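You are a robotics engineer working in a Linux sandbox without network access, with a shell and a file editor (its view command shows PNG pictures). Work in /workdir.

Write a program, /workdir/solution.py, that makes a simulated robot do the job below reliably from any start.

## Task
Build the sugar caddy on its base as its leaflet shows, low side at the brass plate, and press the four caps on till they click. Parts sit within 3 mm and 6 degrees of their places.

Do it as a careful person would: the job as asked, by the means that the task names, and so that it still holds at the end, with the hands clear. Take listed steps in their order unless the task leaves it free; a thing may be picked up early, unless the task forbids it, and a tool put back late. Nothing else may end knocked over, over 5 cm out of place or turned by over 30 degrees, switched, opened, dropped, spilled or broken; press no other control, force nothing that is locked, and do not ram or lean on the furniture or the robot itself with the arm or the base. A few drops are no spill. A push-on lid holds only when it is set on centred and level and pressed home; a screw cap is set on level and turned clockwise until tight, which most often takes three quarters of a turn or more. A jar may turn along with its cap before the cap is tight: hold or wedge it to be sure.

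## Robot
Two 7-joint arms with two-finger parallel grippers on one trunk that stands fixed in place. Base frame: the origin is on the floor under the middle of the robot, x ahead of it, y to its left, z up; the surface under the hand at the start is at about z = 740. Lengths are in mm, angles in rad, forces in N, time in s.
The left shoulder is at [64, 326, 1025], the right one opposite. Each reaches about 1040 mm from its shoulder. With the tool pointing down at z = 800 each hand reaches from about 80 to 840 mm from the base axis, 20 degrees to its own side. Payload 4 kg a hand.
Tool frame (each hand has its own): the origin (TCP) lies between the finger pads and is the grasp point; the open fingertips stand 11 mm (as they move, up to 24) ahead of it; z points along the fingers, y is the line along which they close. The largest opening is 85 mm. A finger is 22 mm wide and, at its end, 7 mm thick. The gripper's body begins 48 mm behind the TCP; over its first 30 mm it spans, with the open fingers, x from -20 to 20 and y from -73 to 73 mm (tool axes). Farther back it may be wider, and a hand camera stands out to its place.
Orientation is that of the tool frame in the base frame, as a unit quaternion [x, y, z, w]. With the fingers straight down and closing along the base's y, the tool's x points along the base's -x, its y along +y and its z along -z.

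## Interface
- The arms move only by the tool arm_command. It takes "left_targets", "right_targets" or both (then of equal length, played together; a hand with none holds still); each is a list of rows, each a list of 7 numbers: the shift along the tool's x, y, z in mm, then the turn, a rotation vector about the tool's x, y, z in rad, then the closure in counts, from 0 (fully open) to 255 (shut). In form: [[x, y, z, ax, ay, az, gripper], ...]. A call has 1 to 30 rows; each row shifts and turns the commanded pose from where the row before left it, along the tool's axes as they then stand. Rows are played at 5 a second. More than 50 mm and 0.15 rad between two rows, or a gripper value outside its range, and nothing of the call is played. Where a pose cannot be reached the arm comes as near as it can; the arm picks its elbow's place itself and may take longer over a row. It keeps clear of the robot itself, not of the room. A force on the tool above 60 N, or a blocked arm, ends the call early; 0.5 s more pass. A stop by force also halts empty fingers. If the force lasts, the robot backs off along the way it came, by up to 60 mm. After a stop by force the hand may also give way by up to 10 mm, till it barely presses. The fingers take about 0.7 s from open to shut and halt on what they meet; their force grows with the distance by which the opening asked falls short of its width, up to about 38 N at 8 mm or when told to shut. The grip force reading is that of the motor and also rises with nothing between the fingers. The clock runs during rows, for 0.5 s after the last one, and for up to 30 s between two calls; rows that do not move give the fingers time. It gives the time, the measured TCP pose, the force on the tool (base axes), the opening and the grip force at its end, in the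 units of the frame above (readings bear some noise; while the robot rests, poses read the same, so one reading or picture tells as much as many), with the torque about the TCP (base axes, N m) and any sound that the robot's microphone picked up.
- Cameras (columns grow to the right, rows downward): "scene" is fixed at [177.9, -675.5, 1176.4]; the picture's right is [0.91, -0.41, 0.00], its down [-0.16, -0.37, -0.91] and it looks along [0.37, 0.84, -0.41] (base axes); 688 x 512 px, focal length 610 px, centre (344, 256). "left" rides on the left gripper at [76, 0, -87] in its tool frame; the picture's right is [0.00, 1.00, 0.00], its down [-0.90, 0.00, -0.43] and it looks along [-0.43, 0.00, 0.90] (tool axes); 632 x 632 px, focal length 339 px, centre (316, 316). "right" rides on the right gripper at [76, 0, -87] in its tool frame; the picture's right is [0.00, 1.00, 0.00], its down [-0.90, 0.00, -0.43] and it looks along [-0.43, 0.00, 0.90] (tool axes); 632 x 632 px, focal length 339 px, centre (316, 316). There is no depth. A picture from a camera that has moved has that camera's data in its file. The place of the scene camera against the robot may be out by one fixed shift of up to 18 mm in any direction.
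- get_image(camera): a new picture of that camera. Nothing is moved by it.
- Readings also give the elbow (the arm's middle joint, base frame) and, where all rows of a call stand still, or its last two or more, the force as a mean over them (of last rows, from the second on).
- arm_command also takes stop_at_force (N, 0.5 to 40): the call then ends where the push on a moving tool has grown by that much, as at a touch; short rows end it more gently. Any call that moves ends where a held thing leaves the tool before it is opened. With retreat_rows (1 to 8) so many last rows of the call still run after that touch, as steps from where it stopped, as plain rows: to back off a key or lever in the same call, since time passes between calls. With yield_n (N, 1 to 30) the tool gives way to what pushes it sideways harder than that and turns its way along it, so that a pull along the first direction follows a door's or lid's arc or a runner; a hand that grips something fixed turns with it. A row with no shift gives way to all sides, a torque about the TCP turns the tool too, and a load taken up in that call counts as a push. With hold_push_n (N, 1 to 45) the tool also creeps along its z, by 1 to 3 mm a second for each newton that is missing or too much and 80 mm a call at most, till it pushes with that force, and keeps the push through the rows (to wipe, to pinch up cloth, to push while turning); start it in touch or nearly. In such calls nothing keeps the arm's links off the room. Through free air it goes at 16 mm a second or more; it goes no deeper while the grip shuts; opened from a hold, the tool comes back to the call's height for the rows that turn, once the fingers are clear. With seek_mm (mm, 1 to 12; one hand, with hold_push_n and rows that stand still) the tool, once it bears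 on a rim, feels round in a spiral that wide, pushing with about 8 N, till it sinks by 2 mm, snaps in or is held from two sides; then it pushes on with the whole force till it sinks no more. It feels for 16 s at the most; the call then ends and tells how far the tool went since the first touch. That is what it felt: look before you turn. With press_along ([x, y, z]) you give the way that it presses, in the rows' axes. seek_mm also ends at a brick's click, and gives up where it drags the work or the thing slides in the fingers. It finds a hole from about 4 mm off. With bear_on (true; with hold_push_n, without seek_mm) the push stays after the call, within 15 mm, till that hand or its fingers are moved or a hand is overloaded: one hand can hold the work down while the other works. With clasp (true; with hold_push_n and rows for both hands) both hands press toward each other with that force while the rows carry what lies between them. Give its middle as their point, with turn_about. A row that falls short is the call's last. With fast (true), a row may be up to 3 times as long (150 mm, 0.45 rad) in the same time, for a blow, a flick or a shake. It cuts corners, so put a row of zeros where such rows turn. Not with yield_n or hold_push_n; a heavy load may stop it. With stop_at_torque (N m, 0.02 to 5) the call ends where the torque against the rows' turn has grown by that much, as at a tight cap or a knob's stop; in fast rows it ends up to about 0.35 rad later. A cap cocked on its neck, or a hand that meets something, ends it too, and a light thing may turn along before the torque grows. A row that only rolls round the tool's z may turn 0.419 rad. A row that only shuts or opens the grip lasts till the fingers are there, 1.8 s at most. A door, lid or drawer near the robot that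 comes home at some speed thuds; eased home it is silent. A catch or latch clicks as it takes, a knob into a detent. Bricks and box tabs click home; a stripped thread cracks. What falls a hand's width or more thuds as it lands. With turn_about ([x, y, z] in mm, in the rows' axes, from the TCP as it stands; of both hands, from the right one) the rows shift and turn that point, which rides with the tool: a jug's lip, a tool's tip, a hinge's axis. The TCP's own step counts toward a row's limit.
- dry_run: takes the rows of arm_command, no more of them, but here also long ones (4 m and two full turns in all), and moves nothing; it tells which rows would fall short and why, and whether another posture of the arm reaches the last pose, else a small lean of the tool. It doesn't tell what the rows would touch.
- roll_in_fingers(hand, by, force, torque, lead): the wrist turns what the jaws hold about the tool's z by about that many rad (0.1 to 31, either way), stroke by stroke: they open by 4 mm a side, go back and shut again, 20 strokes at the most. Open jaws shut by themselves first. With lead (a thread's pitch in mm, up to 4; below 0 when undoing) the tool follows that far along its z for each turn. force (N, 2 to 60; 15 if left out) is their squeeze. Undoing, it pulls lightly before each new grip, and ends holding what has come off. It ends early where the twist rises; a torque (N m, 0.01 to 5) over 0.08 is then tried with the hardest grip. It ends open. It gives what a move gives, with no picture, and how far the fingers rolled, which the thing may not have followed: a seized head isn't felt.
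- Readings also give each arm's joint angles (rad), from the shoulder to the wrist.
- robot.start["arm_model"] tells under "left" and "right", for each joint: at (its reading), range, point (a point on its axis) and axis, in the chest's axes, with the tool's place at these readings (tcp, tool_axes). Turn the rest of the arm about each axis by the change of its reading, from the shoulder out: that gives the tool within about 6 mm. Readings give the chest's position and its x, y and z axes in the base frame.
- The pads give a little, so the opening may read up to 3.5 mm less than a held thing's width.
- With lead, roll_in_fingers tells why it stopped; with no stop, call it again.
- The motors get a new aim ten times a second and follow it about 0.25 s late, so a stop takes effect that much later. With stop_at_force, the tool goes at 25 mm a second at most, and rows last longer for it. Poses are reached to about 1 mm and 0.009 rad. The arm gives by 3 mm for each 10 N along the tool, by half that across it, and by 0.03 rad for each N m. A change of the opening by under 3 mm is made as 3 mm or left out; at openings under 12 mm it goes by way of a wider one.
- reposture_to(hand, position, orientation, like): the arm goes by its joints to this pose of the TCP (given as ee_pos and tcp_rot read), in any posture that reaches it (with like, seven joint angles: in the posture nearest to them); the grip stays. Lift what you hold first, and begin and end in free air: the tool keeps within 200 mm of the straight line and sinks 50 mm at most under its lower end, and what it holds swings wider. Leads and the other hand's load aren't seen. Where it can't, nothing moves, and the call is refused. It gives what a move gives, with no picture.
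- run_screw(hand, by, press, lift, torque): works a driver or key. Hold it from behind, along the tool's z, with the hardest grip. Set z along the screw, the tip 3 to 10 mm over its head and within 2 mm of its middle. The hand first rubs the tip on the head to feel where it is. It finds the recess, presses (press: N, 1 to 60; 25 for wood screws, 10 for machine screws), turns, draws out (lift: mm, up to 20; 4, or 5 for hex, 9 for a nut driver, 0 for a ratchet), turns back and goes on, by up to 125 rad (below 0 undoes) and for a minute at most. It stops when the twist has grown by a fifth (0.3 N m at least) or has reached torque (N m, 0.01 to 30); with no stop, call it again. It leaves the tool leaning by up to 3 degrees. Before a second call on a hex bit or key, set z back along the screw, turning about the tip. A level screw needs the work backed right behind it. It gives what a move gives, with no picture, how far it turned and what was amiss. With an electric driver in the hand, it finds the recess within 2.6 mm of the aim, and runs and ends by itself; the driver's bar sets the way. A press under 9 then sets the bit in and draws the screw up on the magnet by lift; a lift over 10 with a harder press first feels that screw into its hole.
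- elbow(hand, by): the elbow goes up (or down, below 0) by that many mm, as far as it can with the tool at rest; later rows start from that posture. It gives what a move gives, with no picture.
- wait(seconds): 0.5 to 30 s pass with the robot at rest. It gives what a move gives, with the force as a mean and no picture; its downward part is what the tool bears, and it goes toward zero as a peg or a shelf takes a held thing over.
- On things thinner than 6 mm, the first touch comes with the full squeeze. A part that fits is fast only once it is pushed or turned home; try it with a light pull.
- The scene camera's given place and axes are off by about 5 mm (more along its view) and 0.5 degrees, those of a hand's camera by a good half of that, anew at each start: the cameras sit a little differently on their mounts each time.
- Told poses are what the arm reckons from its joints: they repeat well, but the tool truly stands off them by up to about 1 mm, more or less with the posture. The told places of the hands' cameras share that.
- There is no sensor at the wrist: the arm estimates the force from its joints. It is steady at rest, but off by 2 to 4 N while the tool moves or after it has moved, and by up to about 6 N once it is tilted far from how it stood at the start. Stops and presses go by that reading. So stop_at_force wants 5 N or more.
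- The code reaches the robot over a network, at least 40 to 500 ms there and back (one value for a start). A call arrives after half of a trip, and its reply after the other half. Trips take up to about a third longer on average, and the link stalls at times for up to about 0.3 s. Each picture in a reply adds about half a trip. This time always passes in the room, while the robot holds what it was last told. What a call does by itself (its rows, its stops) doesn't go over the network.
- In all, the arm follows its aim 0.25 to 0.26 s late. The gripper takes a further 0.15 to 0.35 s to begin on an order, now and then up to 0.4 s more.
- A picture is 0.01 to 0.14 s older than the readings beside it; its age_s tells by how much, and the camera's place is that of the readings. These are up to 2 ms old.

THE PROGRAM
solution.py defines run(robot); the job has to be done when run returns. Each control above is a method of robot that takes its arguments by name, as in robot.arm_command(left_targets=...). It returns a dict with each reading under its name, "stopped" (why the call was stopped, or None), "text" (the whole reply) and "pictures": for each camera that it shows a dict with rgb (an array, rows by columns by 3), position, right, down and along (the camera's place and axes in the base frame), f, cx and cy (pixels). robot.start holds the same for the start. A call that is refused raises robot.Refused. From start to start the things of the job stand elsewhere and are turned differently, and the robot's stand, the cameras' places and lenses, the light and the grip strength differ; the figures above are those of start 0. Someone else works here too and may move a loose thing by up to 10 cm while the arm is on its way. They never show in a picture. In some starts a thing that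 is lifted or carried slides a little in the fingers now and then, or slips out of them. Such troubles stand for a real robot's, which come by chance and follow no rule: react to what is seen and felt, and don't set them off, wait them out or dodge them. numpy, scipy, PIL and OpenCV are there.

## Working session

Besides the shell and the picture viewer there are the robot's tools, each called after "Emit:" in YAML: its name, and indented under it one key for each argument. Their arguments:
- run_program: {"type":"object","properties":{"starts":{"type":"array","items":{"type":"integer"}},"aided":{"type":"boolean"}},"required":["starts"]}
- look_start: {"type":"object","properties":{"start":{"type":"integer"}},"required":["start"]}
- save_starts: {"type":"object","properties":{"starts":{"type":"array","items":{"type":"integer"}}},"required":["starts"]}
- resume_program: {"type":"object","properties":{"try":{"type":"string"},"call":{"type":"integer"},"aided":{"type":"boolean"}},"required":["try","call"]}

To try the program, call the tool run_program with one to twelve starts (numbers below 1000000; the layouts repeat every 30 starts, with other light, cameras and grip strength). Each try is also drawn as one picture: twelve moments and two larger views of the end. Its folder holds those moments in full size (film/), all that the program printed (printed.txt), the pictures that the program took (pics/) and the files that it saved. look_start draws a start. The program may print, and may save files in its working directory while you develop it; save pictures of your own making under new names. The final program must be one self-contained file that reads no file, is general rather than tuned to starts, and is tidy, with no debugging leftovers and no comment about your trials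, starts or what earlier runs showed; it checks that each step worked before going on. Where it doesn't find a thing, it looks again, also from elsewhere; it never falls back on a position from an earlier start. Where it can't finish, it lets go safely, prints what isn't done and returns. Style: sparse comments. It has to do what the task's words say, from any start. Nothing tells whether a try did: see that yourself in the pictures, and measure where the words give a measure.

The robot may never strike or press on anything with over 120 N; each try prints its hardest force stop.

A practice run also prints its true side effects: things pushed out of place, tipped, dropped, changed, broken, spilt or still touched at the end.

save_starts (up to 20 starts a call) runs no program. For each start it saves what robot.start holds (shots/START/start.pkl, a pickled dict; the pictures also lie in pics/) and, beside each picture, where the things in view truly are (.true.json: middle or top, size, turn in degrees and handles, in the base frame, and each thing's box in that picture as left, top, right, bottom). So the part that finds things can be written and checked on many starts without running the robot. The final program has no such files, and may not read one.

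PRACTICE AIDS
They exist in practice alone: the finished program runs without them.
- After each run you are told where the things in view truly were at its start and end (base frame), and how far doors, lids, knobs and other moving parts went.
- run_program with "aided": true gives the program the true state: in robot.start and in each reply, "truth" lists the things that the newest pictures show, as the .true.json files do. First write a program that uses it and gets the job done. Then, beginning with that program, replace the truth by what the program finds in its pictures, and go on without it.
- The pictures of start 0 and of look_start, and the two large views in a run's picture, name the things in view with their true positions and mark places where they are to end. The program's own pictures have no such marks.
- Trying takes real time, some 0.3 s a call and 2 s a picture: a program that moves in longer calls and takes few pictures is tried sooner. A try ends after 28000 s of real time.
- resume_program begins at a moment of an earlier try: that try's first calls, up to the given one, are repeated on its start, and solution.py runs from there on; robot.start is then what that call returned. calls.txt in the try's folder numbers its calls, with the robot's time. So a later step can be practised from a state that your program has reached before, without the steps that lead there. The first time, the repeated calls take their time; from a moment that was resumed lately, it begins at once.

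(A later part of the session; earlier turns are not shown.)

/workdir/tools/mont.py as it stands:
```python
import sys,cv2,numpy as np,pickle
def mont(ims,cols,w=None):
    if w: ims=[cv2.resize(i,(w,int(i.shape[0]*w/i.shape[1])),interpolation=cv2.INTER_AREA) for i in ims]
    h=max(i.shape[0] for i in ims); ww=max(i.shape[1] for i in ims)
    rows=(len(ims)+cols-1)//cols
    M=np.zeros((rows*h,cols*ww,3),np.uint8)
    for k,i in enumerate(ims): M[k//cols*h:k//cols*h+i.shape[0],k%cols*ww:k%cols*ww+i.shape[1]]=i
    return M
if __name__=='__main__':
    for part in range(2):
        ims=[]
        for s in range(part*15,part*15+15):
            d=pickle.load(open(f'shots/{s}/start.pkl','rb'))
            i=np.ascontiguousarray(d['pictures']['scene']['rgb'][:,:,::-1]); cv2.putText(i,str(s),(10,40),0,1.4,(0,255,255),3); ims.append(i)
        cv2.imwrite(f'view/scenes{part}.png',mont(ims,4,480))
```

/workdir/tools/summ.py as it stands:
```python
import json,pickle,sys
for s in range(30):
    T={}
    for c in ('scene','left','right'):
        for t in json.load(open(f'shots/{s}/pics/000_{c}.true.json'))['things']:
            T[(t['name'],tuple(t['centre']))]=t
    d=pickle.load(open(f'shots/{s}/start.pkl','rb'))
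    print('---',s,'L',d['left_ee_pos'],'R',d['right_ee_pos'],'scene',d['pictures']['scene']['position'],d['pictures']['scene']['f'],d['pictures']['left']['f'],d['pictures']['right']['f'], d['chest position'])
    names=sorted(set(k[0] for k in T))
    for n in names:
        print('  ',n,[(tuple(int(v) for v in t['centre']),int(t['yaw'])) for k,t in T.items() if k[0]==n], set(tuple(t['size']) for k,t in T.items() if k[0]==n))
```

```bash
cd /workdir; python3 tools/summ.py | tail -n +111 | grep -v -E "divider|end board|tall back" | sed -e 's/{.*}//' -e 's/339.3 339.3.*//' | cut -c1-140
```

```text
--- 11 L [483.7, 247.0, 1032.4] R [428.6, -166.5, 1059.6] scene [ 123.7  938.3 1309.3] 680.9 
   brass post cap [((215, -170, 747), -81), ((291, -320, 747), -127), ((283, -111, 747), -32)] 
   caddy base [((429, 118, 750), 75)] 
   low front board [((405, 462, 775), 0)] 
   short post [((243, 29, 776), -102), ((226, -263, 776), 67)] 
   tall post [((265, 207, 792), -171), ((230, 133, 792), 59)] 
--- 12 L [469.7, 273.8, 1054.2] R [507.7, -194.5, 987.8] scene [ -85.5 1257.6 1239.3] 703.4 
   brass post cap [((322, -144, 747), 171), ((426, -316, 747), 89), ((453, -61, 747), 29)] 
   caddy base [((532, 129, 750), -94)] 
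   low front board [((505, 462, 775), 0)] 
   short post [((544, -66, 776), 11), ((372, 135, 776), -53)] 
   tall post [((303, 182, 792), 122), ((332, -72, 792), 171)] 
--- 13 L [452.2, 82.7, 1064.2] R [486.7, -242.5, 988.0] scene [  49.9  867.5 1258.9] 572.2 
   brass post cap [((264, -76, 747), 70), ((267, -206, 747), -17), ((336, -247, 747), -105)] 
   caddy base [((445, 31, 750), -80)] 
   low front board [((405, 362, 775), 0)] 
   short post [((467, -178, 776), -72), ((235, 224, 776), -132)] 
   tall post [((234, 96, 792), -65), ((252, -320, 792), -2)] 
--- 14 L [448.0, 101.5, 1060.9] R [471.9, -269.3, 1050.5] scene [ 324.9  857.1 1290.6] 703.4 
   brass post cap [((301, -226, 747), -118), ((266, -469, 747), 144), ((464, -216, 747), -62)] 
   caddy base [((469, -5, 750), -89)] 
   low front board [((455, 312, 775), 0)] 
   short post [((269, -94, 776), -123), ((383, -363, 776), 102)] 
   tall post [((275, -1, 792), 141), ((316, -174, 792), -3)] 
--- 15 L [422.8, 181.7, 1079.2] R [480.6, -254.7, 1026.5] scene [ 104.5  854.4 1261.2] 569.4 
   brass post cap [((330, -222, 747), -94), ((266, -178, 747), -27), ((343, -172, 747), -4)] 
   caddy base [((440, 6, 750), -91)] 
   low front board [((405, 362, 775), 0)] 
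   short post [((263, 51, 776), -53), ((290, 109, 776), -81)] 
   tall post [((225, 241, 792), -26), ((233, -62, 792), 44)] 
--- 16 L [542.6, 34.2, 1081.5] R [509.2, -475.1, 1032.6] scene [ 118.2  809.2 1245.8] 616.9 
   brass post cap [((247, -249, 747), -82), ((255, -450, 747), 72), ((322, -269, 747), -93)] 
   caddy base [((431, -80, 750), -92)] 
   low front board [((405, 312, 775), 0)] 
   short post [((249, -122, 776), 148), ((264, 75, 776), -15)] 
   tall post [((286, -175, 792), 159), ((209, -191, 792), 179)] 
--- 17 L [517.1, 167.6, 1029.2] R [416.0, -195.9, 1086.3] scene [ 162.1  857.2 1111.6] 703.4 
   brass post cap [((394, -277, 747), 3), ((306, -220, 747), 179), ((400, -208, 747), 170)] 
   caddy base [((480, 0, 750), -90)] 
   low front board [((455, 362, 775), 0)] 
   short post [((317, -62, 776), -125), ((387, -333, 776), 29)] 
   tall post [((464, 177, 792), 113), ((524, -176, 792), 37)] 
--- 18 L [457.4, 50.1, 1012.0] R [497.6, -500.3, 1003.7] scene [ 305.8  863.  1323.5] 703.4 
   brass post cap [((344, -357, 747), -12), ((295, -239, 747), 57), ((379, -296, 747), -122)] 
   caddy base [((471, -36, 750), -89)] 
   low front board [((455, 312, 775), 0)] 
   short post [((484, -227, 776), -174), ((275, 99, 776), 68)] 
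   tall post [((312, -175, 792), -46), ((309, -84, 792), -80)] 
--- 19 L [507.2, 195.4, 1002.7] R [459.0, -291.3, 1067.7] scene [  32.3  758.1 1137. ] 694.5 
   brass post cap [((273, -261, 747), -9), ((346, -309, 747), 56), ((329, -222, 747), -86)] 
   caddy base [((501, -17, 750), -85)] 
   low front board [((455, 362, 775), 0)] 
   short post [((255, 152, 776), 161), ((333, -157, 776), 127)] 
   tall post [((452, 178, 792), -77), ((350, -70, 792), -4)] 
--- 20 L [520.0, 157.0, 1004.0] R [469.9, -273.5, 1004.2] scene [ 173.7  902.3 1190.7] 703.4 
   brass post cap [((255, -268, 747), -40), ((238, -336, 747), 48), ((244, -167, 747), 173)] 
   caddy base [((425, -19, 750), -90)] 
   low front board [((405, 362, 775), 0)] 
   short post [((562, 50, 776), 6), ((215, 195, 776), 63)] 
   tall post [((244, -3, 792), 167), ((325, -393, 792), -104)] 
--- 21 L [421.4, 183.5, 1082.9] R [516.4, -168.9, 995.4] scene [   4.7  935.5 1293.1] 568.3 
   brass post cap [((312, -84, 747), 155), ((382, -169, 747), -148), ((382, -106, 747), -153)] 
   caddy base [((509, 86, 750), -99)] 
   low front board [((455, 462, 775), 0)] 
   short post [((528, 280, 776), 91), ((280, 28, 776), 157)] 
   tall post [((277, 101, 792), 166), ((288, 166, 792), 132)] 
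--- 22 L [534.4, 99.5, 991.5] R [497.4, -333.3, 1008.9] scene [ -23.   818.1 1155.6] 612.3 
   brass post cap [((290, -214, 747), 169), ((310, -281, 747), 7), ((384, -421, 747), 39)] 
   caddy base [((445, 6, 750), -92)] 
   low front board [((405, 362, 775), 0)] 
   short post [((297, 163, 776), -121), ((345, -207, 776), -41)] 
   tall post [((276, -59, 792), 170), ((261, 51, 792), -8)] 
--- 23 L [532.2, 330.4, 988.2] R [498.9, -215.1, 1032.9] scene [-206.3 1079.4 1332.1] 703.4 
   brass post cap [((374, -165, 747), 84), ((445, -253, 747), -82), ((510, -212, 747), -8)] 
   caddy base [((587, 88, 750), -92)] 
   low front board [((555, 462, 775), 0)] 
   short post [((373, 157, 776), 134), ((407, -81, 776), -85)] 
   tall post [((390, 366, 792), -20), ((391, 247, 792), 78)] 
--- 24 L [471.2, 271.8, 1011.9] R [530.7, -118.5, 1011.1] scene [ 192.6 1320.5 1413.8] 703.4 
   brass post cap [((250, -142, 747), 125), ((254, -244, 747), 1), ((316, -231, 747), 68)] 
   caddy base [((452, 131, 750), -92)] 
   low front board [((405, 462, 775), 0)] 
   short post [((220, 162, 776), 71), ((321, -53, 776), 137)] 
   tall post [((287, 226, 792), -128), ((255, 99, 792), 164)] 
--- 25 L [496.8, 218.8, 1050.5] R [431.3, -159.3, 1062.7] scene [ 253.7  886.3 1267.8] 598.8 
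   brass post cap [((270, -101, 747), -15), ((227, -253, 747), 73), ((327, -183, 747), -71)] 
   caddy base [((475, 91, 750), -90)] 
   low front board [((405, 462, 775), 0)] 
   short post [((319, 273, 776), -133), ((307, -317, 776), -137)] 
   tall post [((484, 278, 792), 53), ((293, -21, 792), 96)] 
--- 26 L [540.2, 60.2, 1084.2] R [474.4, -265.6, 1039.8] scene [ -14.4 -863.7 1226.8] 630.5 
   brass post cap [((277, -174, 747), -43), ((282, -361, 747), 17), ((284, -283, 747), 107)] 
   caddy base [((459, -13, 750), -95)] 
   low front board [((455, 312, 775), 0)] 
   short post [((405, -204, 776), -33), ((264, -87, 776), 120)] 
   tall post [((272, 170, 792), 81), ((251, 22, 792), -108)] 
--- 27 L [488.2, 238.7, 1052.9] R [517.8, -164.2, 1001.1] scene [  15.6  977.6 1097.9] 571.5 
   brass post cap [((287, -106, 747), -62), ((299, -183, 747), 32), ((223, -123, 747), 112)] 
   caddy base [((436, 129, 750), -80)] 
   low front board [((405, 462, 775), 0)] 
   short post [((343, -67, 776), 60), ((269, 17, 776), 112)] 
   tall post [((218, 211, 792), -161), ((246, 310, 792), 127)] 
--- 28 L [453.5, 76.3, 1030.0] R [551.0, -286.5, 985.5] scene [ 261.3  890.5 1230.9] 613.9 
   brass post cap [((488, -372, 747), 57), ((421, -281, 747), 88), ((482, -288, 747), -70)] 
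   caddy base [((572, 7, 750), -89)] 
   low front board [((555, 362, 775), 0)] 
   short post [((372, -215, 776), -97), ((395, -115, 776), -43)] 
   tall post [((401, 71, 792), -40), ((487, -205, 792), -27)] 
--- 29 L [511.3, 183.8, 993.6] R [480.3, -255.8, 1026.0] scene [ -19.7 1277.2 1121.5] 703.4 
   brass post cap [((241, -320, 747), 97), ((326, -439, 747), -172), ((271, -217, 747), 75), ((295, -348, 747), -112)] 
   caddy base [((421, 34, 750), -92)] 
   low front board [((405, 362, 775), 0)] 
   short post [((330, -247, 776), 30)] 
   tall post [((221, 252, 792), 15), ((269, 172, 792), 157)] 
```

View /workdir/view/scenes0.png

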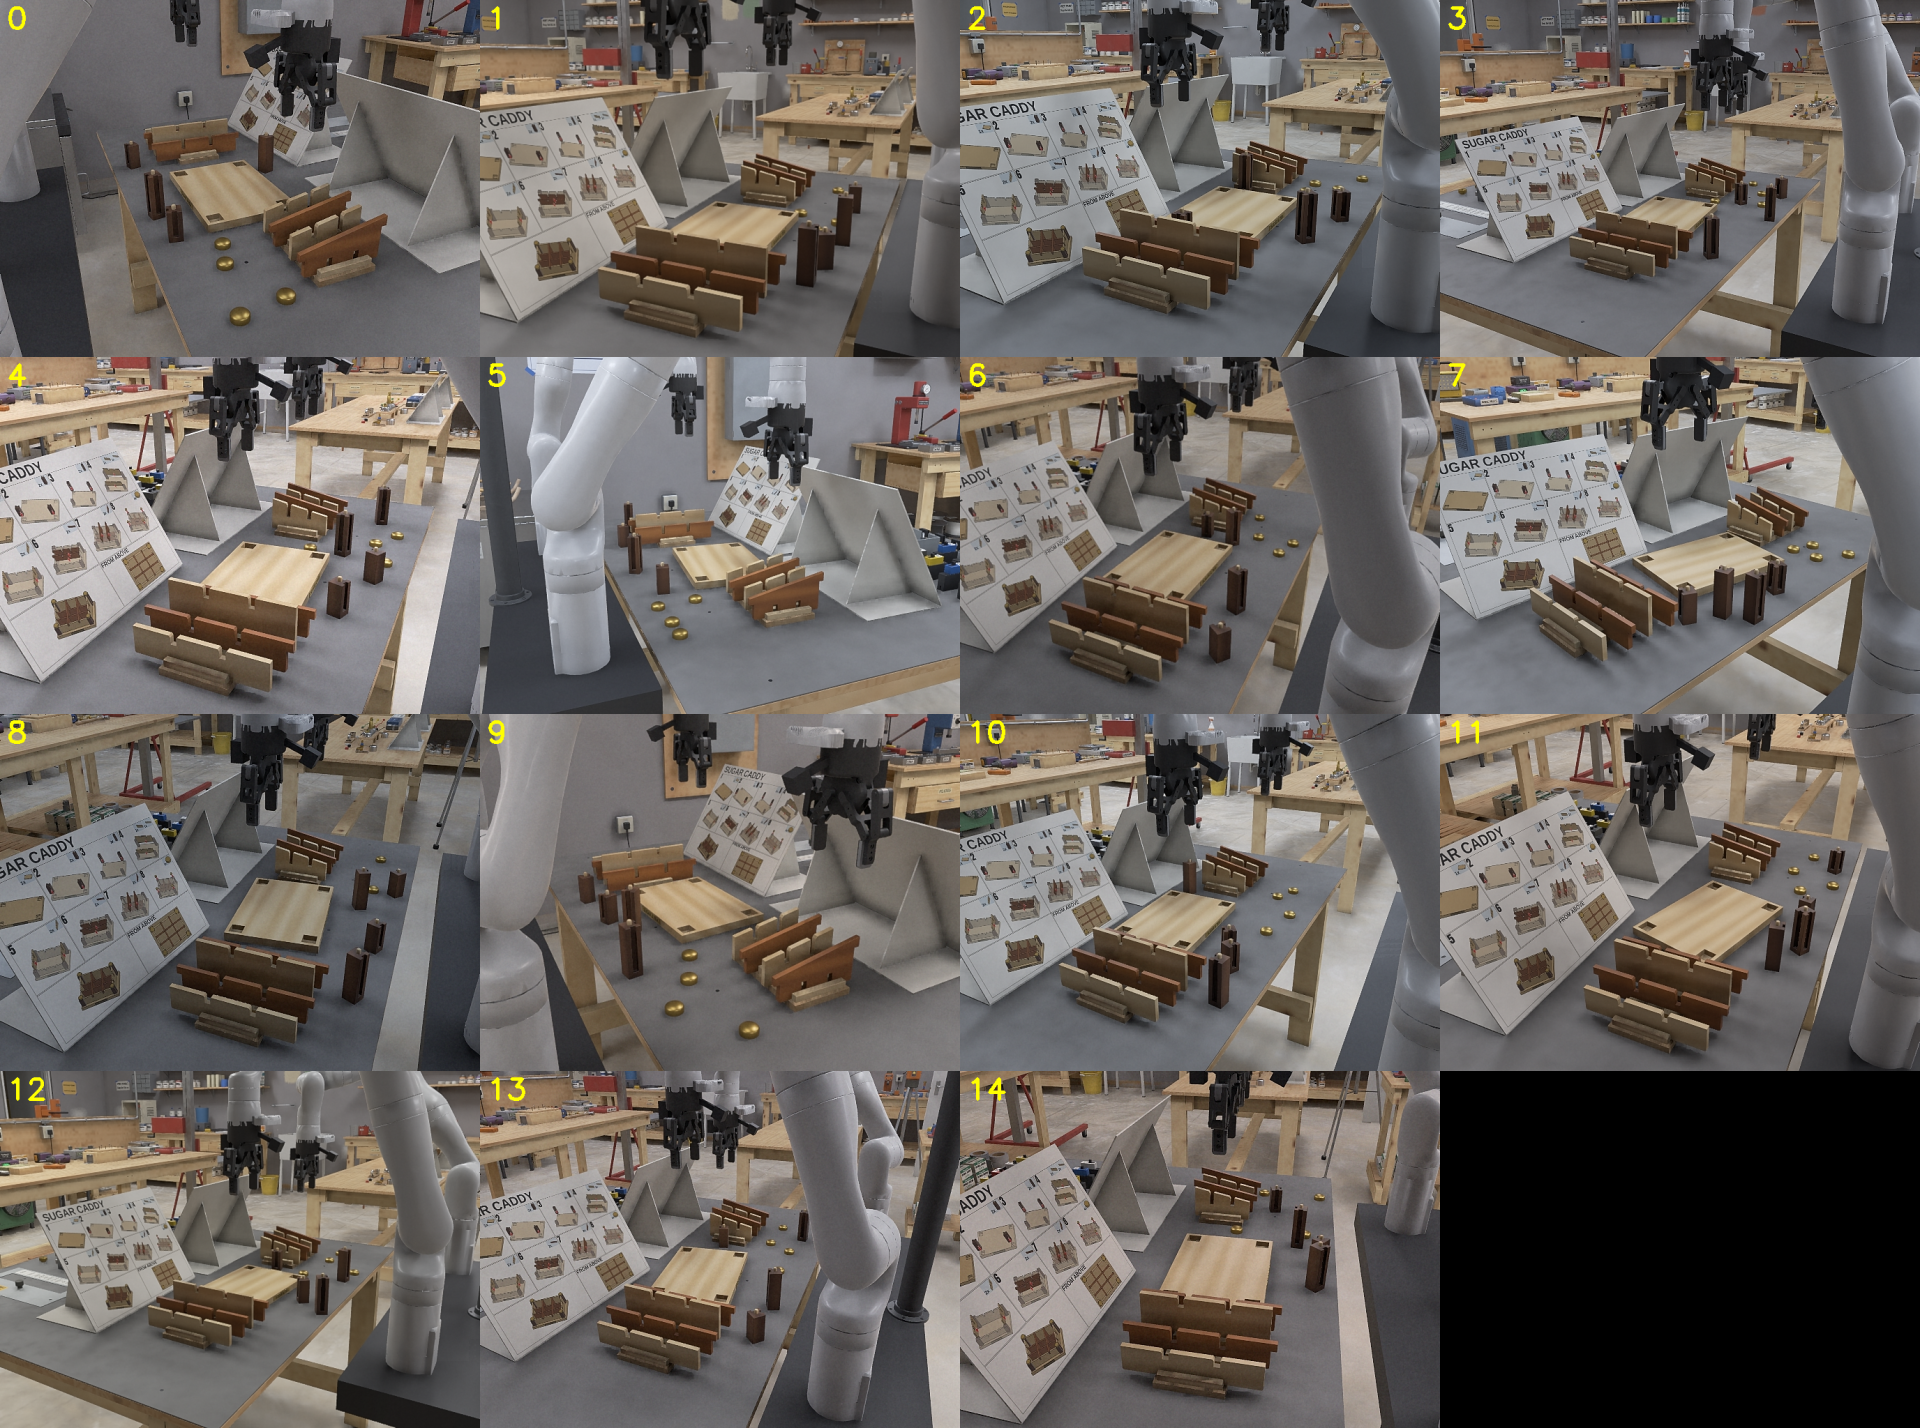

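```bash
cd /workdir; cat > tools/base_lib.py <<'E'
import numpy as np, cv2, pickle
from scipy.spatial.transform import Rotation as Rot
def down(yaw=0.0, pitch=0.0):
    return Rot.from_euler('z',yaw).as_matrix()@Rot.from_euler('y',-pitch).as_matrix()@np.diag([-1.,1,-1])
class Arm:
    def __init__(s,robot,h):
        s.r=robot; s.h=h; s.g=0; s.take(robot.start)
    def take(s,d):
        s.d=d; s.p=np.array(d[s.h+'_ee_pos']); s.R=Rot.from_quat(d[s.h+'_tcp_rot']).as_matrix()
    def rows(s,p,R,step=45,g=None):
        p=np.array(p,float)
        rv=Rot.from_matrix(s.R.T@R).as_rotvec()
        n=int(max(1,np.ceil(np.linalg.norm(p-s.p)/step),np.ceil(np.linalg.norm(rv)/0.14)))
        out=[];Rk=s.R
        for k in range(n):
            out.append([*(Rk.T@(p-s.p)/n),*(rv/n),s.g if g is None else g]); Rk=Rk@Rot.from_rotvec(rv/n).as_matrix()
        return [[float(v) for v in r] for r in out]
    def go(s,p,R=None,step=45,g=None,**kw):
        R=s.R if R is None else R
        if g is not None: s.g=g
        rows=s.rows(p,R,step)
        for i in range(0,len(rows),30):
            d=s.r.arm_command(**{s.h+'_targets':rows[i:i+30]},**kw)
        s.take(d)
        print(s.h,'go',np.round(p,1),'err',np.round(s.p-p,1),np.round(Rot.from_matrix(s.R@R.T).as_rotvec(),3),d['stopped'],'F',d[s.h+'_force'],'t',d['t'],list(d['pictures']))
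        return d
    def grip(s,g,n=3):
        s.g=g
        d=s.r.arm_command(**{s.h+'_targets':[[0,0,0,0,0,0,g]]*n}); s.take(d)
        print('grip',g,d[s.h+'_opening'],d[s.h+'_finger_force'],d['t']); return d
    def pic(s,name):
        d=s.r.get_image(camera=s.h); P=d['pictures'][s.h]
        pickle.dump((P,{k:v for k,v in d.items() if k!='pictures'}),open(name+'.pkl','wb'))
        return P
    def look(s,target,dist,yaw,elev,name,off=0.3):
        # target shows 'off' rad above the optical axis; elev: angle of the ray from straight down
        R=down(yaw,elev+off-0.4445)
        ray=Rot.from_euler('z',yaw).apply([np.sin(elev),0,-np.cos(elev)])
        cam=np.array(target)-ray*dist
        s.go(cam-R@np.array([76,0,-87.]),R); return s.pic(name)
E
cat tools/base_lib.py > solution.py; cat >> solution.py <<'E'
def run(robot):
    L=Arm(robot,'left'); R=Arm(robot,'right')
    d=L.go(L.p+[0,0,5]); print(d['text']); print(d.keys())
    L.look([660,380,860],330,0,0.8,'leaf_all')
    for i,y in enumerate([500,380,260]):
        L.look([685,y,905],200,0,0.8,f'leaf_top{i}',off=0.35)
    for i,y in enumerate([260,380,500]):
        L.look([640,y,830],200,0,0.8,f'leaf_mid{i}',off=0.35)
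    L.go([450,400,1050],down())
E
```

```text
(no output)
```

Emit:
run_program:
  starts: [1]
  aided: true

```text
start 1: the program ran to its end; ended at 18 s after 16 calls; force stops 0; side effects: none; picture: runs/004_start1/film.png
truly, at the start (base frame, mm): caddy base middle [454.0, 172.0, 750.0], turned -90.0 degrees; short post middle [254.0, -84.0, 776.0], turned -76.0 degrees; short post middle [251.0, 249.0, 776.0], turned -152.0 degrees; tall post middle [261.0, 320.0, 792.0], turned -176.0 degrees; tall post middle [240.0, 127.0, 792.0], turned -82.0 degrees; low front board middle [405.0, 512.0, 775.0], turned 0.0 degrees; tall back board middle [405.0, 416.0, 791.0], turned 0.0 degrees; long divider middle [405.0, 464.0, 777.0], turned 0.0 degrees; long divider middle [405.0, 368.0, 777.0], turned 0.0 degrees; sloped end board middle [460.0, -68.0, 790.0], turned 0.0 degrees; sloped end board middle [460.0, -164.0, 790.0], turned 0.0 degrees; sloped divider middle [460.0, -116.0, 791.0], turned 0.0 degrees; sloped divider middle [460.0, -212.0, 791.0], turned 0.0 degrees; brass post cap middle [302.0, 89.0, 747.0], turned 19.0 degrees; brass post cap middle [319.0, -232.0, 747.0], turned 37.0 degrees; brass post cap middle [269.0, 22.0, 747.0], turned 120.0 degrees
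truly, at the end (base frame, mm): caddy base middle [454.0, 172.0, 750.0], turned -90.0 degrees; short post middle [254.0, -84.0, 776.0], turned -76.0 degrees; short post middle [251.0, 249.0, 776.0], turned -152.0 degrees; tall post middle [261.0, 320.0, 792.0], turned -176.0 degrees; tall post middle [240.0, 127.0, 792.0], turned -82.0 degrees; low front board middle [405.0, 512.0, 775.0], turned 0.0 degrees; tall back board middle [405.0, 416.0, 791.0], turned 0.0 degrees; long divider middle [405.0, 464.0, 777.0], turned 0.0 degrees; long divider middle [405.0, 368.0, 777.0], turned 0.0 degrees; sloped end board middle [460.0, -68.0, 790.0], turned 0.0 degrees; sloped end board middle [460.0, -164.0, 790.0], turned 0.0 degrees; sloped divider middle [460.0, -116.0, 791.0], turned 0.0 degrees; sloped divider middle [460.0, -212.0, 791.0], turned 0.0 degrees; brass post cap middle [302.0, 89.0, 747.0], turned 19.0 degrees; brass post cap middle [319.0, -232.0, 747.0], turned 37.0 degrees; brass post cap middle [269.0, 22.0, 747.0], turned 120.0 degrees
left go [ 430.5  413.6 1077.4] err [-0.2  0.1  0.1] [0. 0. 0.] None F [-1.5, 0.4, -1.9] t 1.3 []
t: 1.3
left_ee_pos: [430.3, 413.7, 1077.5]
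left_tcp_rot: [-0.001, 1.0, 0.0, 0.001]
left_force: [-1.5, 0.4, -1.9]
left_wrist_torque: [-0.03, -0.24, -0.06]
left_opening: 85.1
left_finger_force: 0.1
left_joint angles: [0.656, 0.255, 1.141, 1.6, -0.234, 1.435, -2.639]
left_elbow: [153.9, 268.9, 1429.9]
right_ee_pos: [451.1, -88.8, 1079.6]
right_tcp_rot: [-0.001, 1.0, 0.001, 0.001]
right_force: [0.1, 0.0, 0.0]
right_wrist_torque: [0.0, 0.0, 0.0]
right_opening: 85.1
right_finger_force: 0.1
right_joint angles: [0.363, 0.372, -0.284, 1.304, 0.103, 1.477, 2.503]
right_elbow: [203.0, -281.1, 1416.9]
left joints allow a turn about the tool's z of: [5.934, -1.222]
chest position: [-0.1, 0.1, 1024.7]
chest axes: [[1.0, 0.0, 0.0], [0.0, 1.0, 0.0], [0.0, 0.0, 1.0]]
dict_keys(['stopped', 'text', 't', 'left_ee_pos', 'left_tcp_rot', 'left_force', 'left_wrist_torque', 'left_opening', 'left_finger_force', 'left_joint angles', 'left_elbow', 'right_ee_pos', 'right_tcp_rot', 'right_force', 'right_wrist_torque', 'right_opening', 'right_finger_force', 'right_joint angles', 'right_elbow', "left joints allow a turn about the tool's z of", 'chest position', 'chest axes', 'truth', 'pictures'])
left go [ 536.6  380.  1067.3] err [ 0.4 -0.3 -0.4] [0.002 0.006 0.001] None F [-1.1, 1.5, -0.6] t 3.0 []
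left go [ 655.8  500.  1027.4] err [-0.2 -0.7  1.3] [-0.003 -0.003  0.001] None F [-0.5, -0.2, 0.3] t 6.0 []
left go [ 655.8  380.  1027.4] err [-0.6  1.3 -0.2] [-0.    -0.001 -0.004] None F [-0.2, -0.3, 0.9] t 8.3 []
left go [ 655.8  260.  1027.4] err [ 0.4 -0.9 -1.3] [ 0.003 -0.003  0.003] None F [-1.5, -0.4, 1.0] t 10.8 []
left go [610.8 260.  952.4] err [0.3 0.6 0.5] [-0.003 -0.005  0.003] None F [-0.5, 1.0, 1.7] t 12.3 []
left go [610.8 380.  952.4] err [0.9 0.3 0.8] [-0.     0.005 -0.004] None F [0.5, -1.4, -0.6] t 13.9 []
left go [610.8 500.  952.4] err [-0.1 -0.3 -0.6] [-0.002  0.008 -0.005] None F [-0.8, -0.9, 1.2] t 15.4 []
left go [ 450  400 1050] err [-0.7 -1.5 -1.3] [ 0.01  -0.01   0.008] None F [-1.2, -0.4, 0.2] t 18.0 []
```

```bash
cd /workdir; ls -R runs/004_start1 | head -50; cat runs/004_start1/calls.txt | cut -c1-200 | head -5; cat > tools/show.py <<'E'
import sys,cv2,pickle,numpy as np
sys.path.insert(0,'tools')
from mont import mont
# usage: show.py out cols scale x0,y0,x1,y1 files...
out,cols,sc,crop=sys.argv[1],int(sys.argv[2]),float(sys.argv[3]),[int(v) for v in sys.argv[4].split(',')]
rot='r' in sys.argv[5]
ims=[]
for f in sys.argv[6:]:
    i=cv2.imread(f) if f.endswith(('png','jpg')) else np.ascontiguousarray(pickle.load(open(f,'rb'))[0]['rgb'][:,:,::-1])
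    i=i[crop[1]:crop[3],crop[0]:crop[2]]
    if rot: i=i[::-1,::-1]
    if 'g' in sys.argv[5]: i=(255*(i/255.)**0.6).astype(np.uint8)
    i=cv2.resize(i,None,fx=sc,fy=sc,interpolation=cv2.INTER_CUBIC if sc>1 else cv2.INTER_AREA)
    cv2.putText(i,f.split('/')[-1],(5,15),0,0.5,(0,255,255),1)
    ims.append(i)
cv2.imwrite('view/'+out+'.png',mont(ims,cols))
E
r=runs/004_start1; f=$(dirname $(find $r -name leaf_all.pkl)); python3 tools/show.py a 1 2.4 0,0,632,480 r $f/leaf_all.pkl;  python3 tools/show.py b 3 1.05 0,0,632,480 r $f/leaf_top*.pkl $f/leaf_mid2.pkl $f/leaf_mid1.pkl $f/leaf_mid0.pkl
```

```text
runs/004_start1:
calls.txt
film
film.png
leaf_all.pkl
leaf_mid0.pkl
leaf_mid1.pkl
leaf_mid2.pkl
leaf_top0.pkl
leaf_top1.pkl
leaf_top2.pkl
pics
printed.txt
solution.py

runs/004_start1/film:
00_0s.png
01_0s.png
02_6s.png
03_6s.png
04_6s.png
05_12s.png
06_12s.png
07_18s.png
08_18s.png
09_18s.png
10_18s.png
11_18s.png

runs/004_start1/pics:
000_left.json
000_left.png
000_right.json
000_right.png
000_scene.json
000_scene.png
003_left.json
003_left.png
006_left.json
006_left.png
008_left.json
008_left.png
010_left.json
010_left.png
013_left.json
013_left.png
015_left.json
015_left.png
017_left.json
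017_left.png
1 1.3 s arm_command
2 3.0 s arm_command
3 3.2 s get_image
4 6.0 s arm_command
5 6.2 s get_image
```

View /workdir/view/a.png

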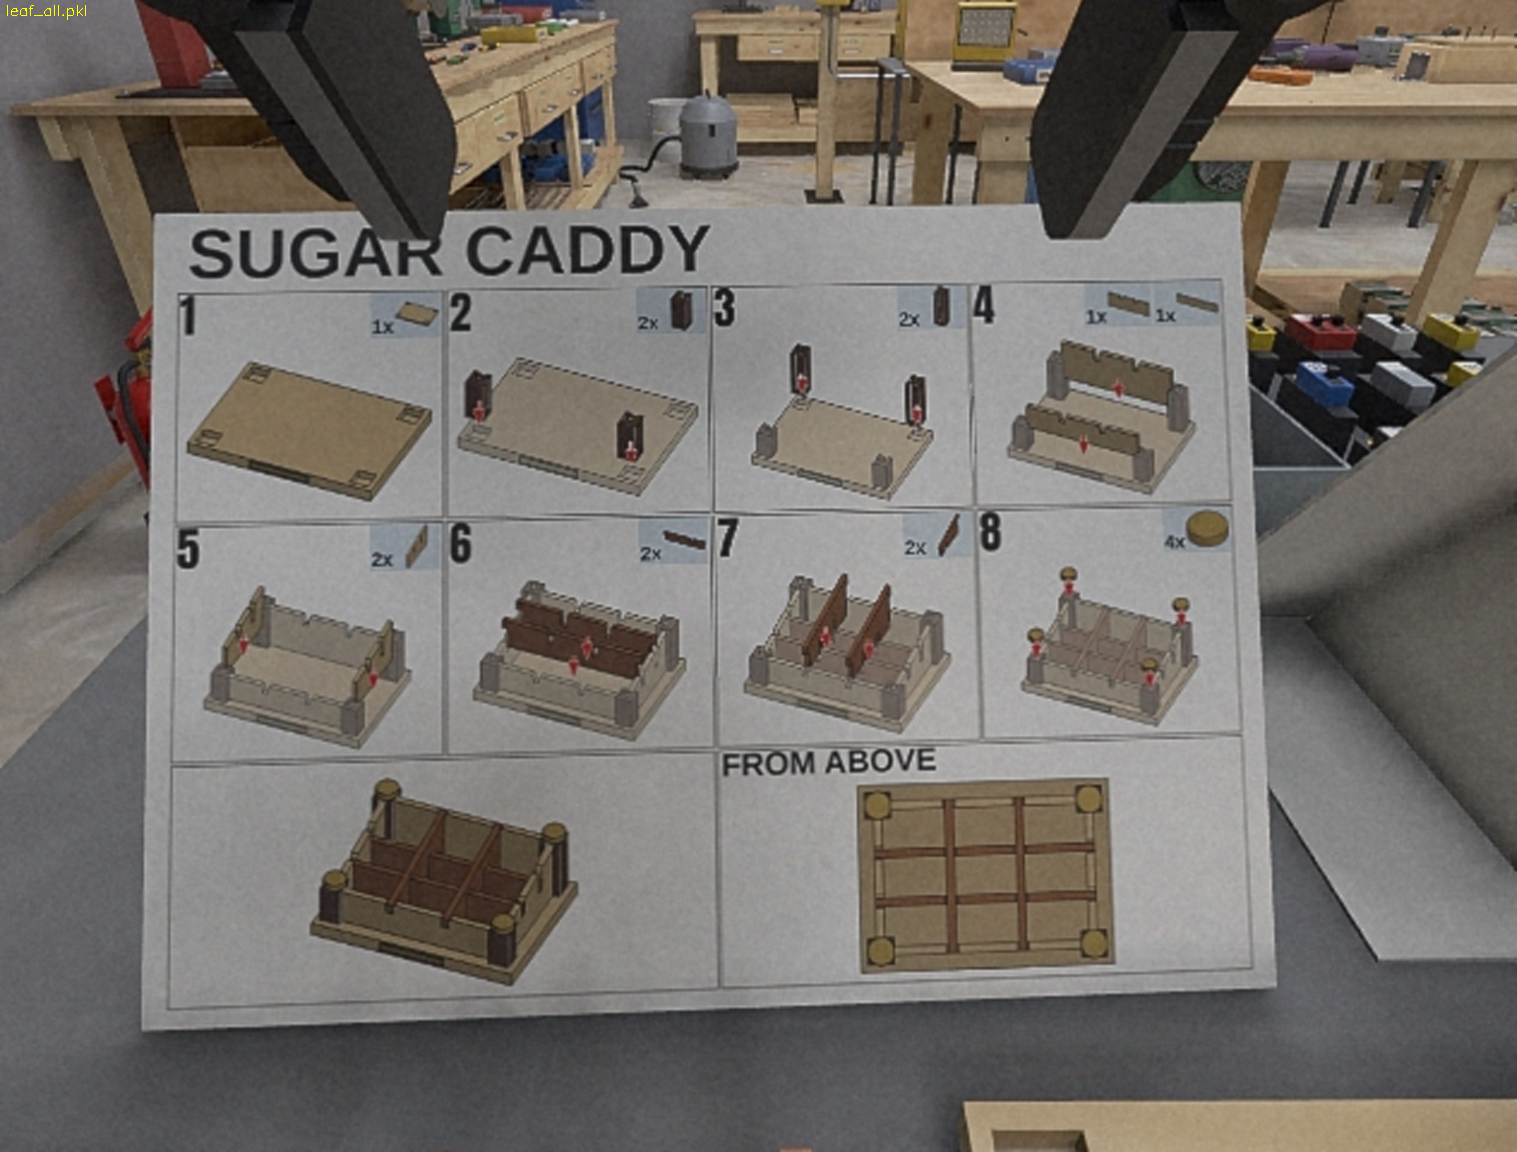

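View /workdir/view/b.png

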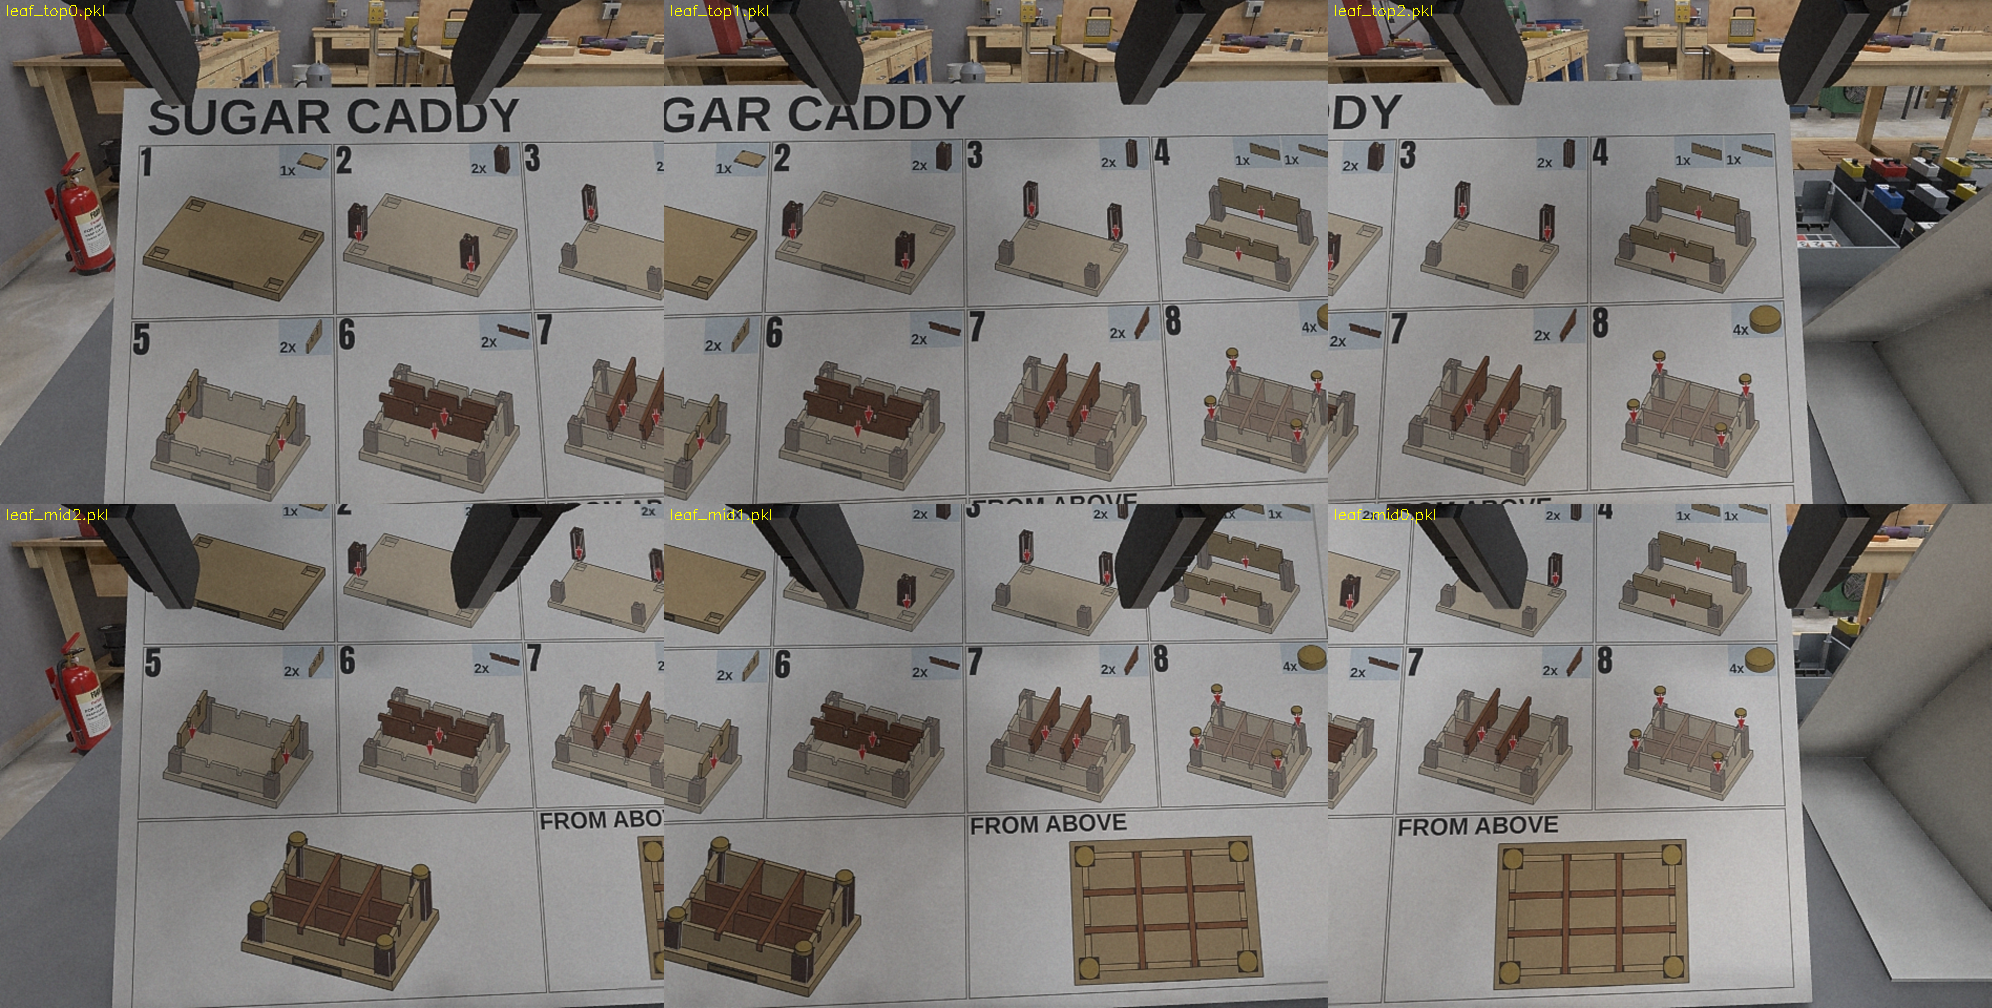

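```bash
cd /workdir; python3 - <<'E'
s=open('tools/base_lib.py').read()
s=s.replace("""        s.take(d)
        print(s.h,'go'""","""        s.take(d); e=s.p-p; Rm=s.R
        print(s.h,'go'""")
s=s.replace("""list(d['pictures']))
        return d""","""list(d['pictures']))
        if not d['stopped']: s.p=np.array(p,float); s.R=R
        return d""")
s=s.replace("; s.take(d)\n        print('grip'","\n        print('grip'")
s=s.replace("""        d=s.r.get_image(camera=s.h); P=d['pictures'][s.h]
""","""        w=s.r.wait(seconds=0.5)
        d=s.r.get_image(camera=s.h); P=d['pictures'][s.h]
        print('   pic',name,np.round(np.array(w[s.h+'_ee_pos'])-s.p,1),np.round(Rot.from_matrix(Rot.from_quat(w[s.h+'_tcp_rot']).as_matrix()@s.R.T).as_rotvec(),3),[k for k in d if k not in w],len(d))
        d.update({k:v for k,v in w.items() if k not in d})
""")
open('tools/base_lib.py','w').write(s)
E
cat tools/base_lib.py > solution.py; cat >> solution.py <<'E'
def run(robot):
    L=Arm(robot,'left'); R=Arm(robot,'right')
    R.go([400,-400,1080])
    L.look([454,172,760],330,0,0.0,'base_top',off=0.3)
    L.look([380,292,760],150,0,0.0,'sock0',off=0.4)
    L.look([380,52,760],150,0,0.0,'sock1',off=0.4)
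    L.look([354,172,750],260,0,0.6,'plate',off=0.3)
    L.look([261,320,840],125,0,0.0,'tall_top',off=0.4)
    L.look([251,249,808],150,0,0.0,'short_top',off=0.4)
    L.look([405,440,790],300,0,0.0,'rack_top',off=0.3)
    L.go([400,500,1000],down())
    L.look([405,512,780],220,-1.57,0.8,'rack_side0',off=0.3)
    L.look([405,464,780],240,-1.57,0.45,'rack_side1',off=0.3)
    L.go([400,400,1000],down())
    L.look([405,368,780],200,1.57,0.8,'rack_side2',off=0.3)
    L.look([261,320,800],200,1.57*1.3,0.7,'tall_side',off=0.3)
    L.go([400,450,1080],down())
    R.look([460,-140,790],250,0,0.0,'rrack_top',off=0.3)
    R.go([400,-200,1000],down())
    R.look([460,-212,790],190,1.57,0.9,'rrack_side0',off=0.3)
    R.go([400,-100,1000],down())
    R.look([460,-68,790],190,-1.57,0.9,'rrack_side1',off=0.3)
    R.go([400,-200,1000],down())
    R.look([319,-232,750],130,0,0.0,'cap_top',off=0.4)
    R.look([319,-232,750],200,0,0.7,'cap_side',off=0.3)
E
```

```text
(no output)
```

Emit:
run_program:
  starts: [1]
  aided: true

```text
start 1: the program ran to its end; ended at 86 s after 55 calls; force stops 0; side effects: none; picture: runs/005_start1/film.png
truly, at the start (base frame, mm): caddy base middle [454.0, 172.0, 750.0], turned -90.0 degrees; short post middle [254.0, -84.0, 776.0], turned -76.0 degrees; short post middle [251.0, 249.0, 776.0], turned -152.0 degrees; tall post middle [261.0, 320.0, 792.0], turned -176.0 degrees; tall post middle [240.0, 127.0, 792.0], turned -82.0 degrees; low front board middle [405.0, 512.0, 775.0], turned 0.0 degrees; tall back board middle [405.0, 416.0, 791.0], turned 0.0 degrees; long divider middle [405.0, 464.0, 777.0], turned 0.0 degrees; long divider middle [405.0, 368.0, 777.0], turned 0.0 degrees; sloped end board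 middle [460.0, -68.0, 790.0], turned 0.0 degrees; sloped end board middle [460.0, -164.0, 790.0], turned 0.0 degrees; sloped divider middle [460.0, -116.0, 791.0], turned 0.0 degrees; sloped divider middle [460.0, -212.0, 791.0], turned 0.0 degrees; brass post cap middle [302.0, 89.0, 747.0], turned 19.0 degrees; brass post cap middle [319.0, -232.0, 747.0], turned 37.0 degrees; brass post cap middle [269.0, 22.0, 747.0], turned 120.0 degrees
truly, at the end (base frame, mm): caddy base middle [482.0, 160.0, 750.0], turned -91.0 degrees; short post middle [254.0, -84.0, 776.0], turned -76.0 degrees; short post middle [251.0, 249.0, 776.0], turned -152.0 degrees; tall post middle [261.0, 320.0, 792.0], turned -176.0 degrees; tall post middle [240.0, 127.0, 792.0], turned -82.0 degrees; low front board middle [405.0, 512.0, 775.0], turned 0.0 degrees; tall back board middle [405.0, 416.0, 791.0], turned 0.0 degrees; long divider middle [405.0, 464.0, 777.0], turned 0.0 degrees; long divider middle [405.0, 368.0, 777.0], turned 0.0 degrees; sloped end board middle [460.0, -68.0, 790.0], turned 0.0 degrees; sloped end board middle [460.0, -164.0, 790.0], turned 0.0 degrees; sloped divider middle [460.0, -116.0, 791.0], turned 0.0 degrees; sloped divider middle [460.0, -212.0, 791.0], turned 0.0 degrees; brass post cap middle [319.0, -232.0, 747.0], turned 37.0 degrees; brass post cap middle [269.0, 22.0, 747.0], turned 120.0 degrees; brass post cap middle [359.0, -7.0, 747.0], turned -159.0 degrees
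004] None F [-1.5, 2.2, -0.3] t 23.0 []
   pic short_top [-0.4  1.3  0.1] [-0.002  0.001 -0.004] ['taken'] 5
left go [467.7 440.  993. ] err [ 0.  -0.7  0. ] [ 0.002 -0.002 -0.   ] None F [-0.3, 1.5, 0.4] t 27.3 []
   pic rack_top [ 0.  -0.8 -0.1] [ 0.002 -0.002 -0.   ] ['taken'] 5
left go [ 400  500 1000] err [ 1.1 -0.3  0.1] [ 0.     0.    -0.002] None F [-1.1, 0.4, 0.5] t 30.7 []
left go [405.  556.5 910.6] err [0.2 0.2 0.3] [ 0.    -0.003 -0.004] None F [0.1, 1.8, 0.2] t 33.8 []
   pic rack_side0 [ 0.8 -0.   0.7] [ 0.    -0.002 -0.002] ['taken'] 5
left go [405.  469.7 936. ] err [0.4 0.1 0.4] [-0.001 -0.005  0.004] None F [-0.2, 0.9, 0.5] t 36.5 []
   pic rack_side1 [ 0.7 -0.2  0.5] [-0.005 -0.004  0.001] ['taken'] 5
left go [ 400  400 1000] err [-0.1  0.1  0.5] [-0.002  0.002  0.   ] None F [-0.6, 0.9, 0.2] t 41.8 []
left go [405.  337.8 896.7] err [-3.1 12.7 18.7] [-0.088  0.092 -0.273] None F [-1.2, 1.0, -0.3] t 45.1 []
   pic rack_side2 [-3.3 12.8 18.9] [-0.09   0.093 -0.272] ['taken'] 5
left go [269.3 303.6 919.1] err [-4.3 52.  32.6] [-0.096  0.088 -0.269] None F [-0.3, 0.9, 0.7] t 48.0 []
   pic tall_side [-4.2 52.1 32.5] [-0.094  0.094 -0.268] ['taken'] 5
left go [ 400  450 1080] err [44.8 23.8  6.1] [-0.09   0.094 -0.267] None F [-0.1, 1.3, 0.1] t 53.2 []
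right go [ 522.7 -140.   943. ] err [-0.4 -0.5  0.1] [ 0.002  0.002 -0.   ] None F [-2.9, -1.0, 0.5] t 56.2 []
   pic rrack_top [-0.4 -0.5  0.2] [ 0.002  0.002 -0.   ] ['taken'] 5
right go [ 400 -200 1000] err [0.7 0.1 0.7] [0.    0.004 0.   ] None F [-1.7, -1.3, 0.6] t 59.8 []
right go [ 460.  -245.9  896.9] err [-11.5   8.8  17.7] [-0.099  0.097 -0.254] None F [-2.7, -2.3, 0.7] t 64.3 []
   pic rrack_side0 [-11.6   8.8  17.7] [-0.099  0.097 -0.254] ['taken'] 5
right go [ 400 -100 1000] err [37.4 26.5  5. ] [-0.098  0.094 -0.251] None F [-0.9, 0.2, 0.6] t 69.8 []
right go [460.  -34.1 896.9] err [32.6 -4.6  5.9] [-0.019  0.162 -0.099] None F [-1.3, 1.1, 2.4] t 74.5 []
   pic rrack_side1 [32.4 -4.1  6.2] [-0.014  0.155 -0.099] ['taken'] 5
right go [ 400 -200 1000] err [33.8  4.9 18.8] [-0.014  0.158 -0.094] None F [-0.9, 0.8, -0.1] t 79.2 []
right go [ 391.1 -232.   789.7] err [-2.5  2.9 23.5] [-0.018  0.158 -0.104] None F [-2.4, -0.5, 1.8] t 80.9 []
   pic cap_top [-2.4  2.6 23.6] [-0.018  0.156 -0.104] ['taken'] 5
right go [ 300.6 -232.   869.1] err [11.4 12.9 37. ] [-0.023  0.158 -0.096] None F [-1.2, -1.5, 1.2] t 84.5 []
   pic cap_side [11.6 12.8 36.6] [-0.023  0.16  -0.096] ['taken'] 5
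```

```bash
cd /workdir; r=runs/005_start1; head -14 $r/printed.txt; python3 tools/show.py a 2 1.5 0,0,632,430 rg $r/base_top.pkl $r/sock0.pkl $r/plate.pkl $r/tall_top.pkl $r/short_top.pkl $r/rack_top.pkl;  python3 tools/show.py b 2 1.5 0,0,632,430 rg $r/rack_side0.pkl $r/rack_side2.pkl $r/rrack_top.pkl $r/rrack_side0.pkl $r/rrack_side1.pkl $r/cap_side.pkl
```

```text
right go [ 400 -400 1080] err [-0.8  0.4  0.4] [ 0.    -0.002 -0.   ] None F [-1.0, 0.2, 0.3] t 3.3 []
left go [516.7 172.  993. ] err [-0.7  0.9  0.3] [0.004 0.002 0.004] None F [-0.6, 0.4, 0.1] t 5.9 []
   pic base_top [-0.7  0.9  0.2] [0.004 0.002 0.004] ['taken'] 5
left go [452.1 292.  819.7] err [-0.1 -1.2  0.4] [ 0.002  0.003 -0.   ] None F [-0.7, 0.7, -1.0] t 9.7 []
   pic sock0 [ 0.  -1.1  0.4] [ 0.002  0.001 -0.   ] ['taken'] 5
left go [452.1  52.  819.7] err [-1.2  1.2 -0.5] [ 0.002  0.001 -0.   ] None F [-0.6, 0.1, 1.2] t 13.8 []
   pic sock1 [-1.1  1.1 -0.5] [ 0.002  0.001 -0.   ] ['taken'] 5
left go [313.7 172.  919.9] err [-0.6  0.9 -0.1] [-0.005 -0.    -0.005] None F [0.2, 0.3, -0.3] t 17.0 []
   pic plate [-0.5  1.  -0.2] [-0.003 -0.    -0.003] ['taken'] 5
left go [333.1 320.  874.7] err [-0.8  0.9  0.1] [-0.004  0.001 -0.006] None F [-1.5, 1.4, 0.3] t 20.4 []
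   pic tall_top [-0.5  1.3  0.3] [-0.002  0.001 -0.004] ['taken'] 5
left go [323.1 249.  867.7] err [-0.3  1.  -0. ] [-0.     0.001 -0.004] None F [-1.5, 2.2, -0.3] t 23.0 []
   pic short_top [-0.4  1.3  0.1] [-0.002  0.001 -0.004] ['taken'] 5
left go [467.7 440.  993. ] err [ 0.  -0.7  0. ] [ 0.002 -0.002 -0.   ] None F [-0.3, 1.5, 0.4] t 27.3 []
```

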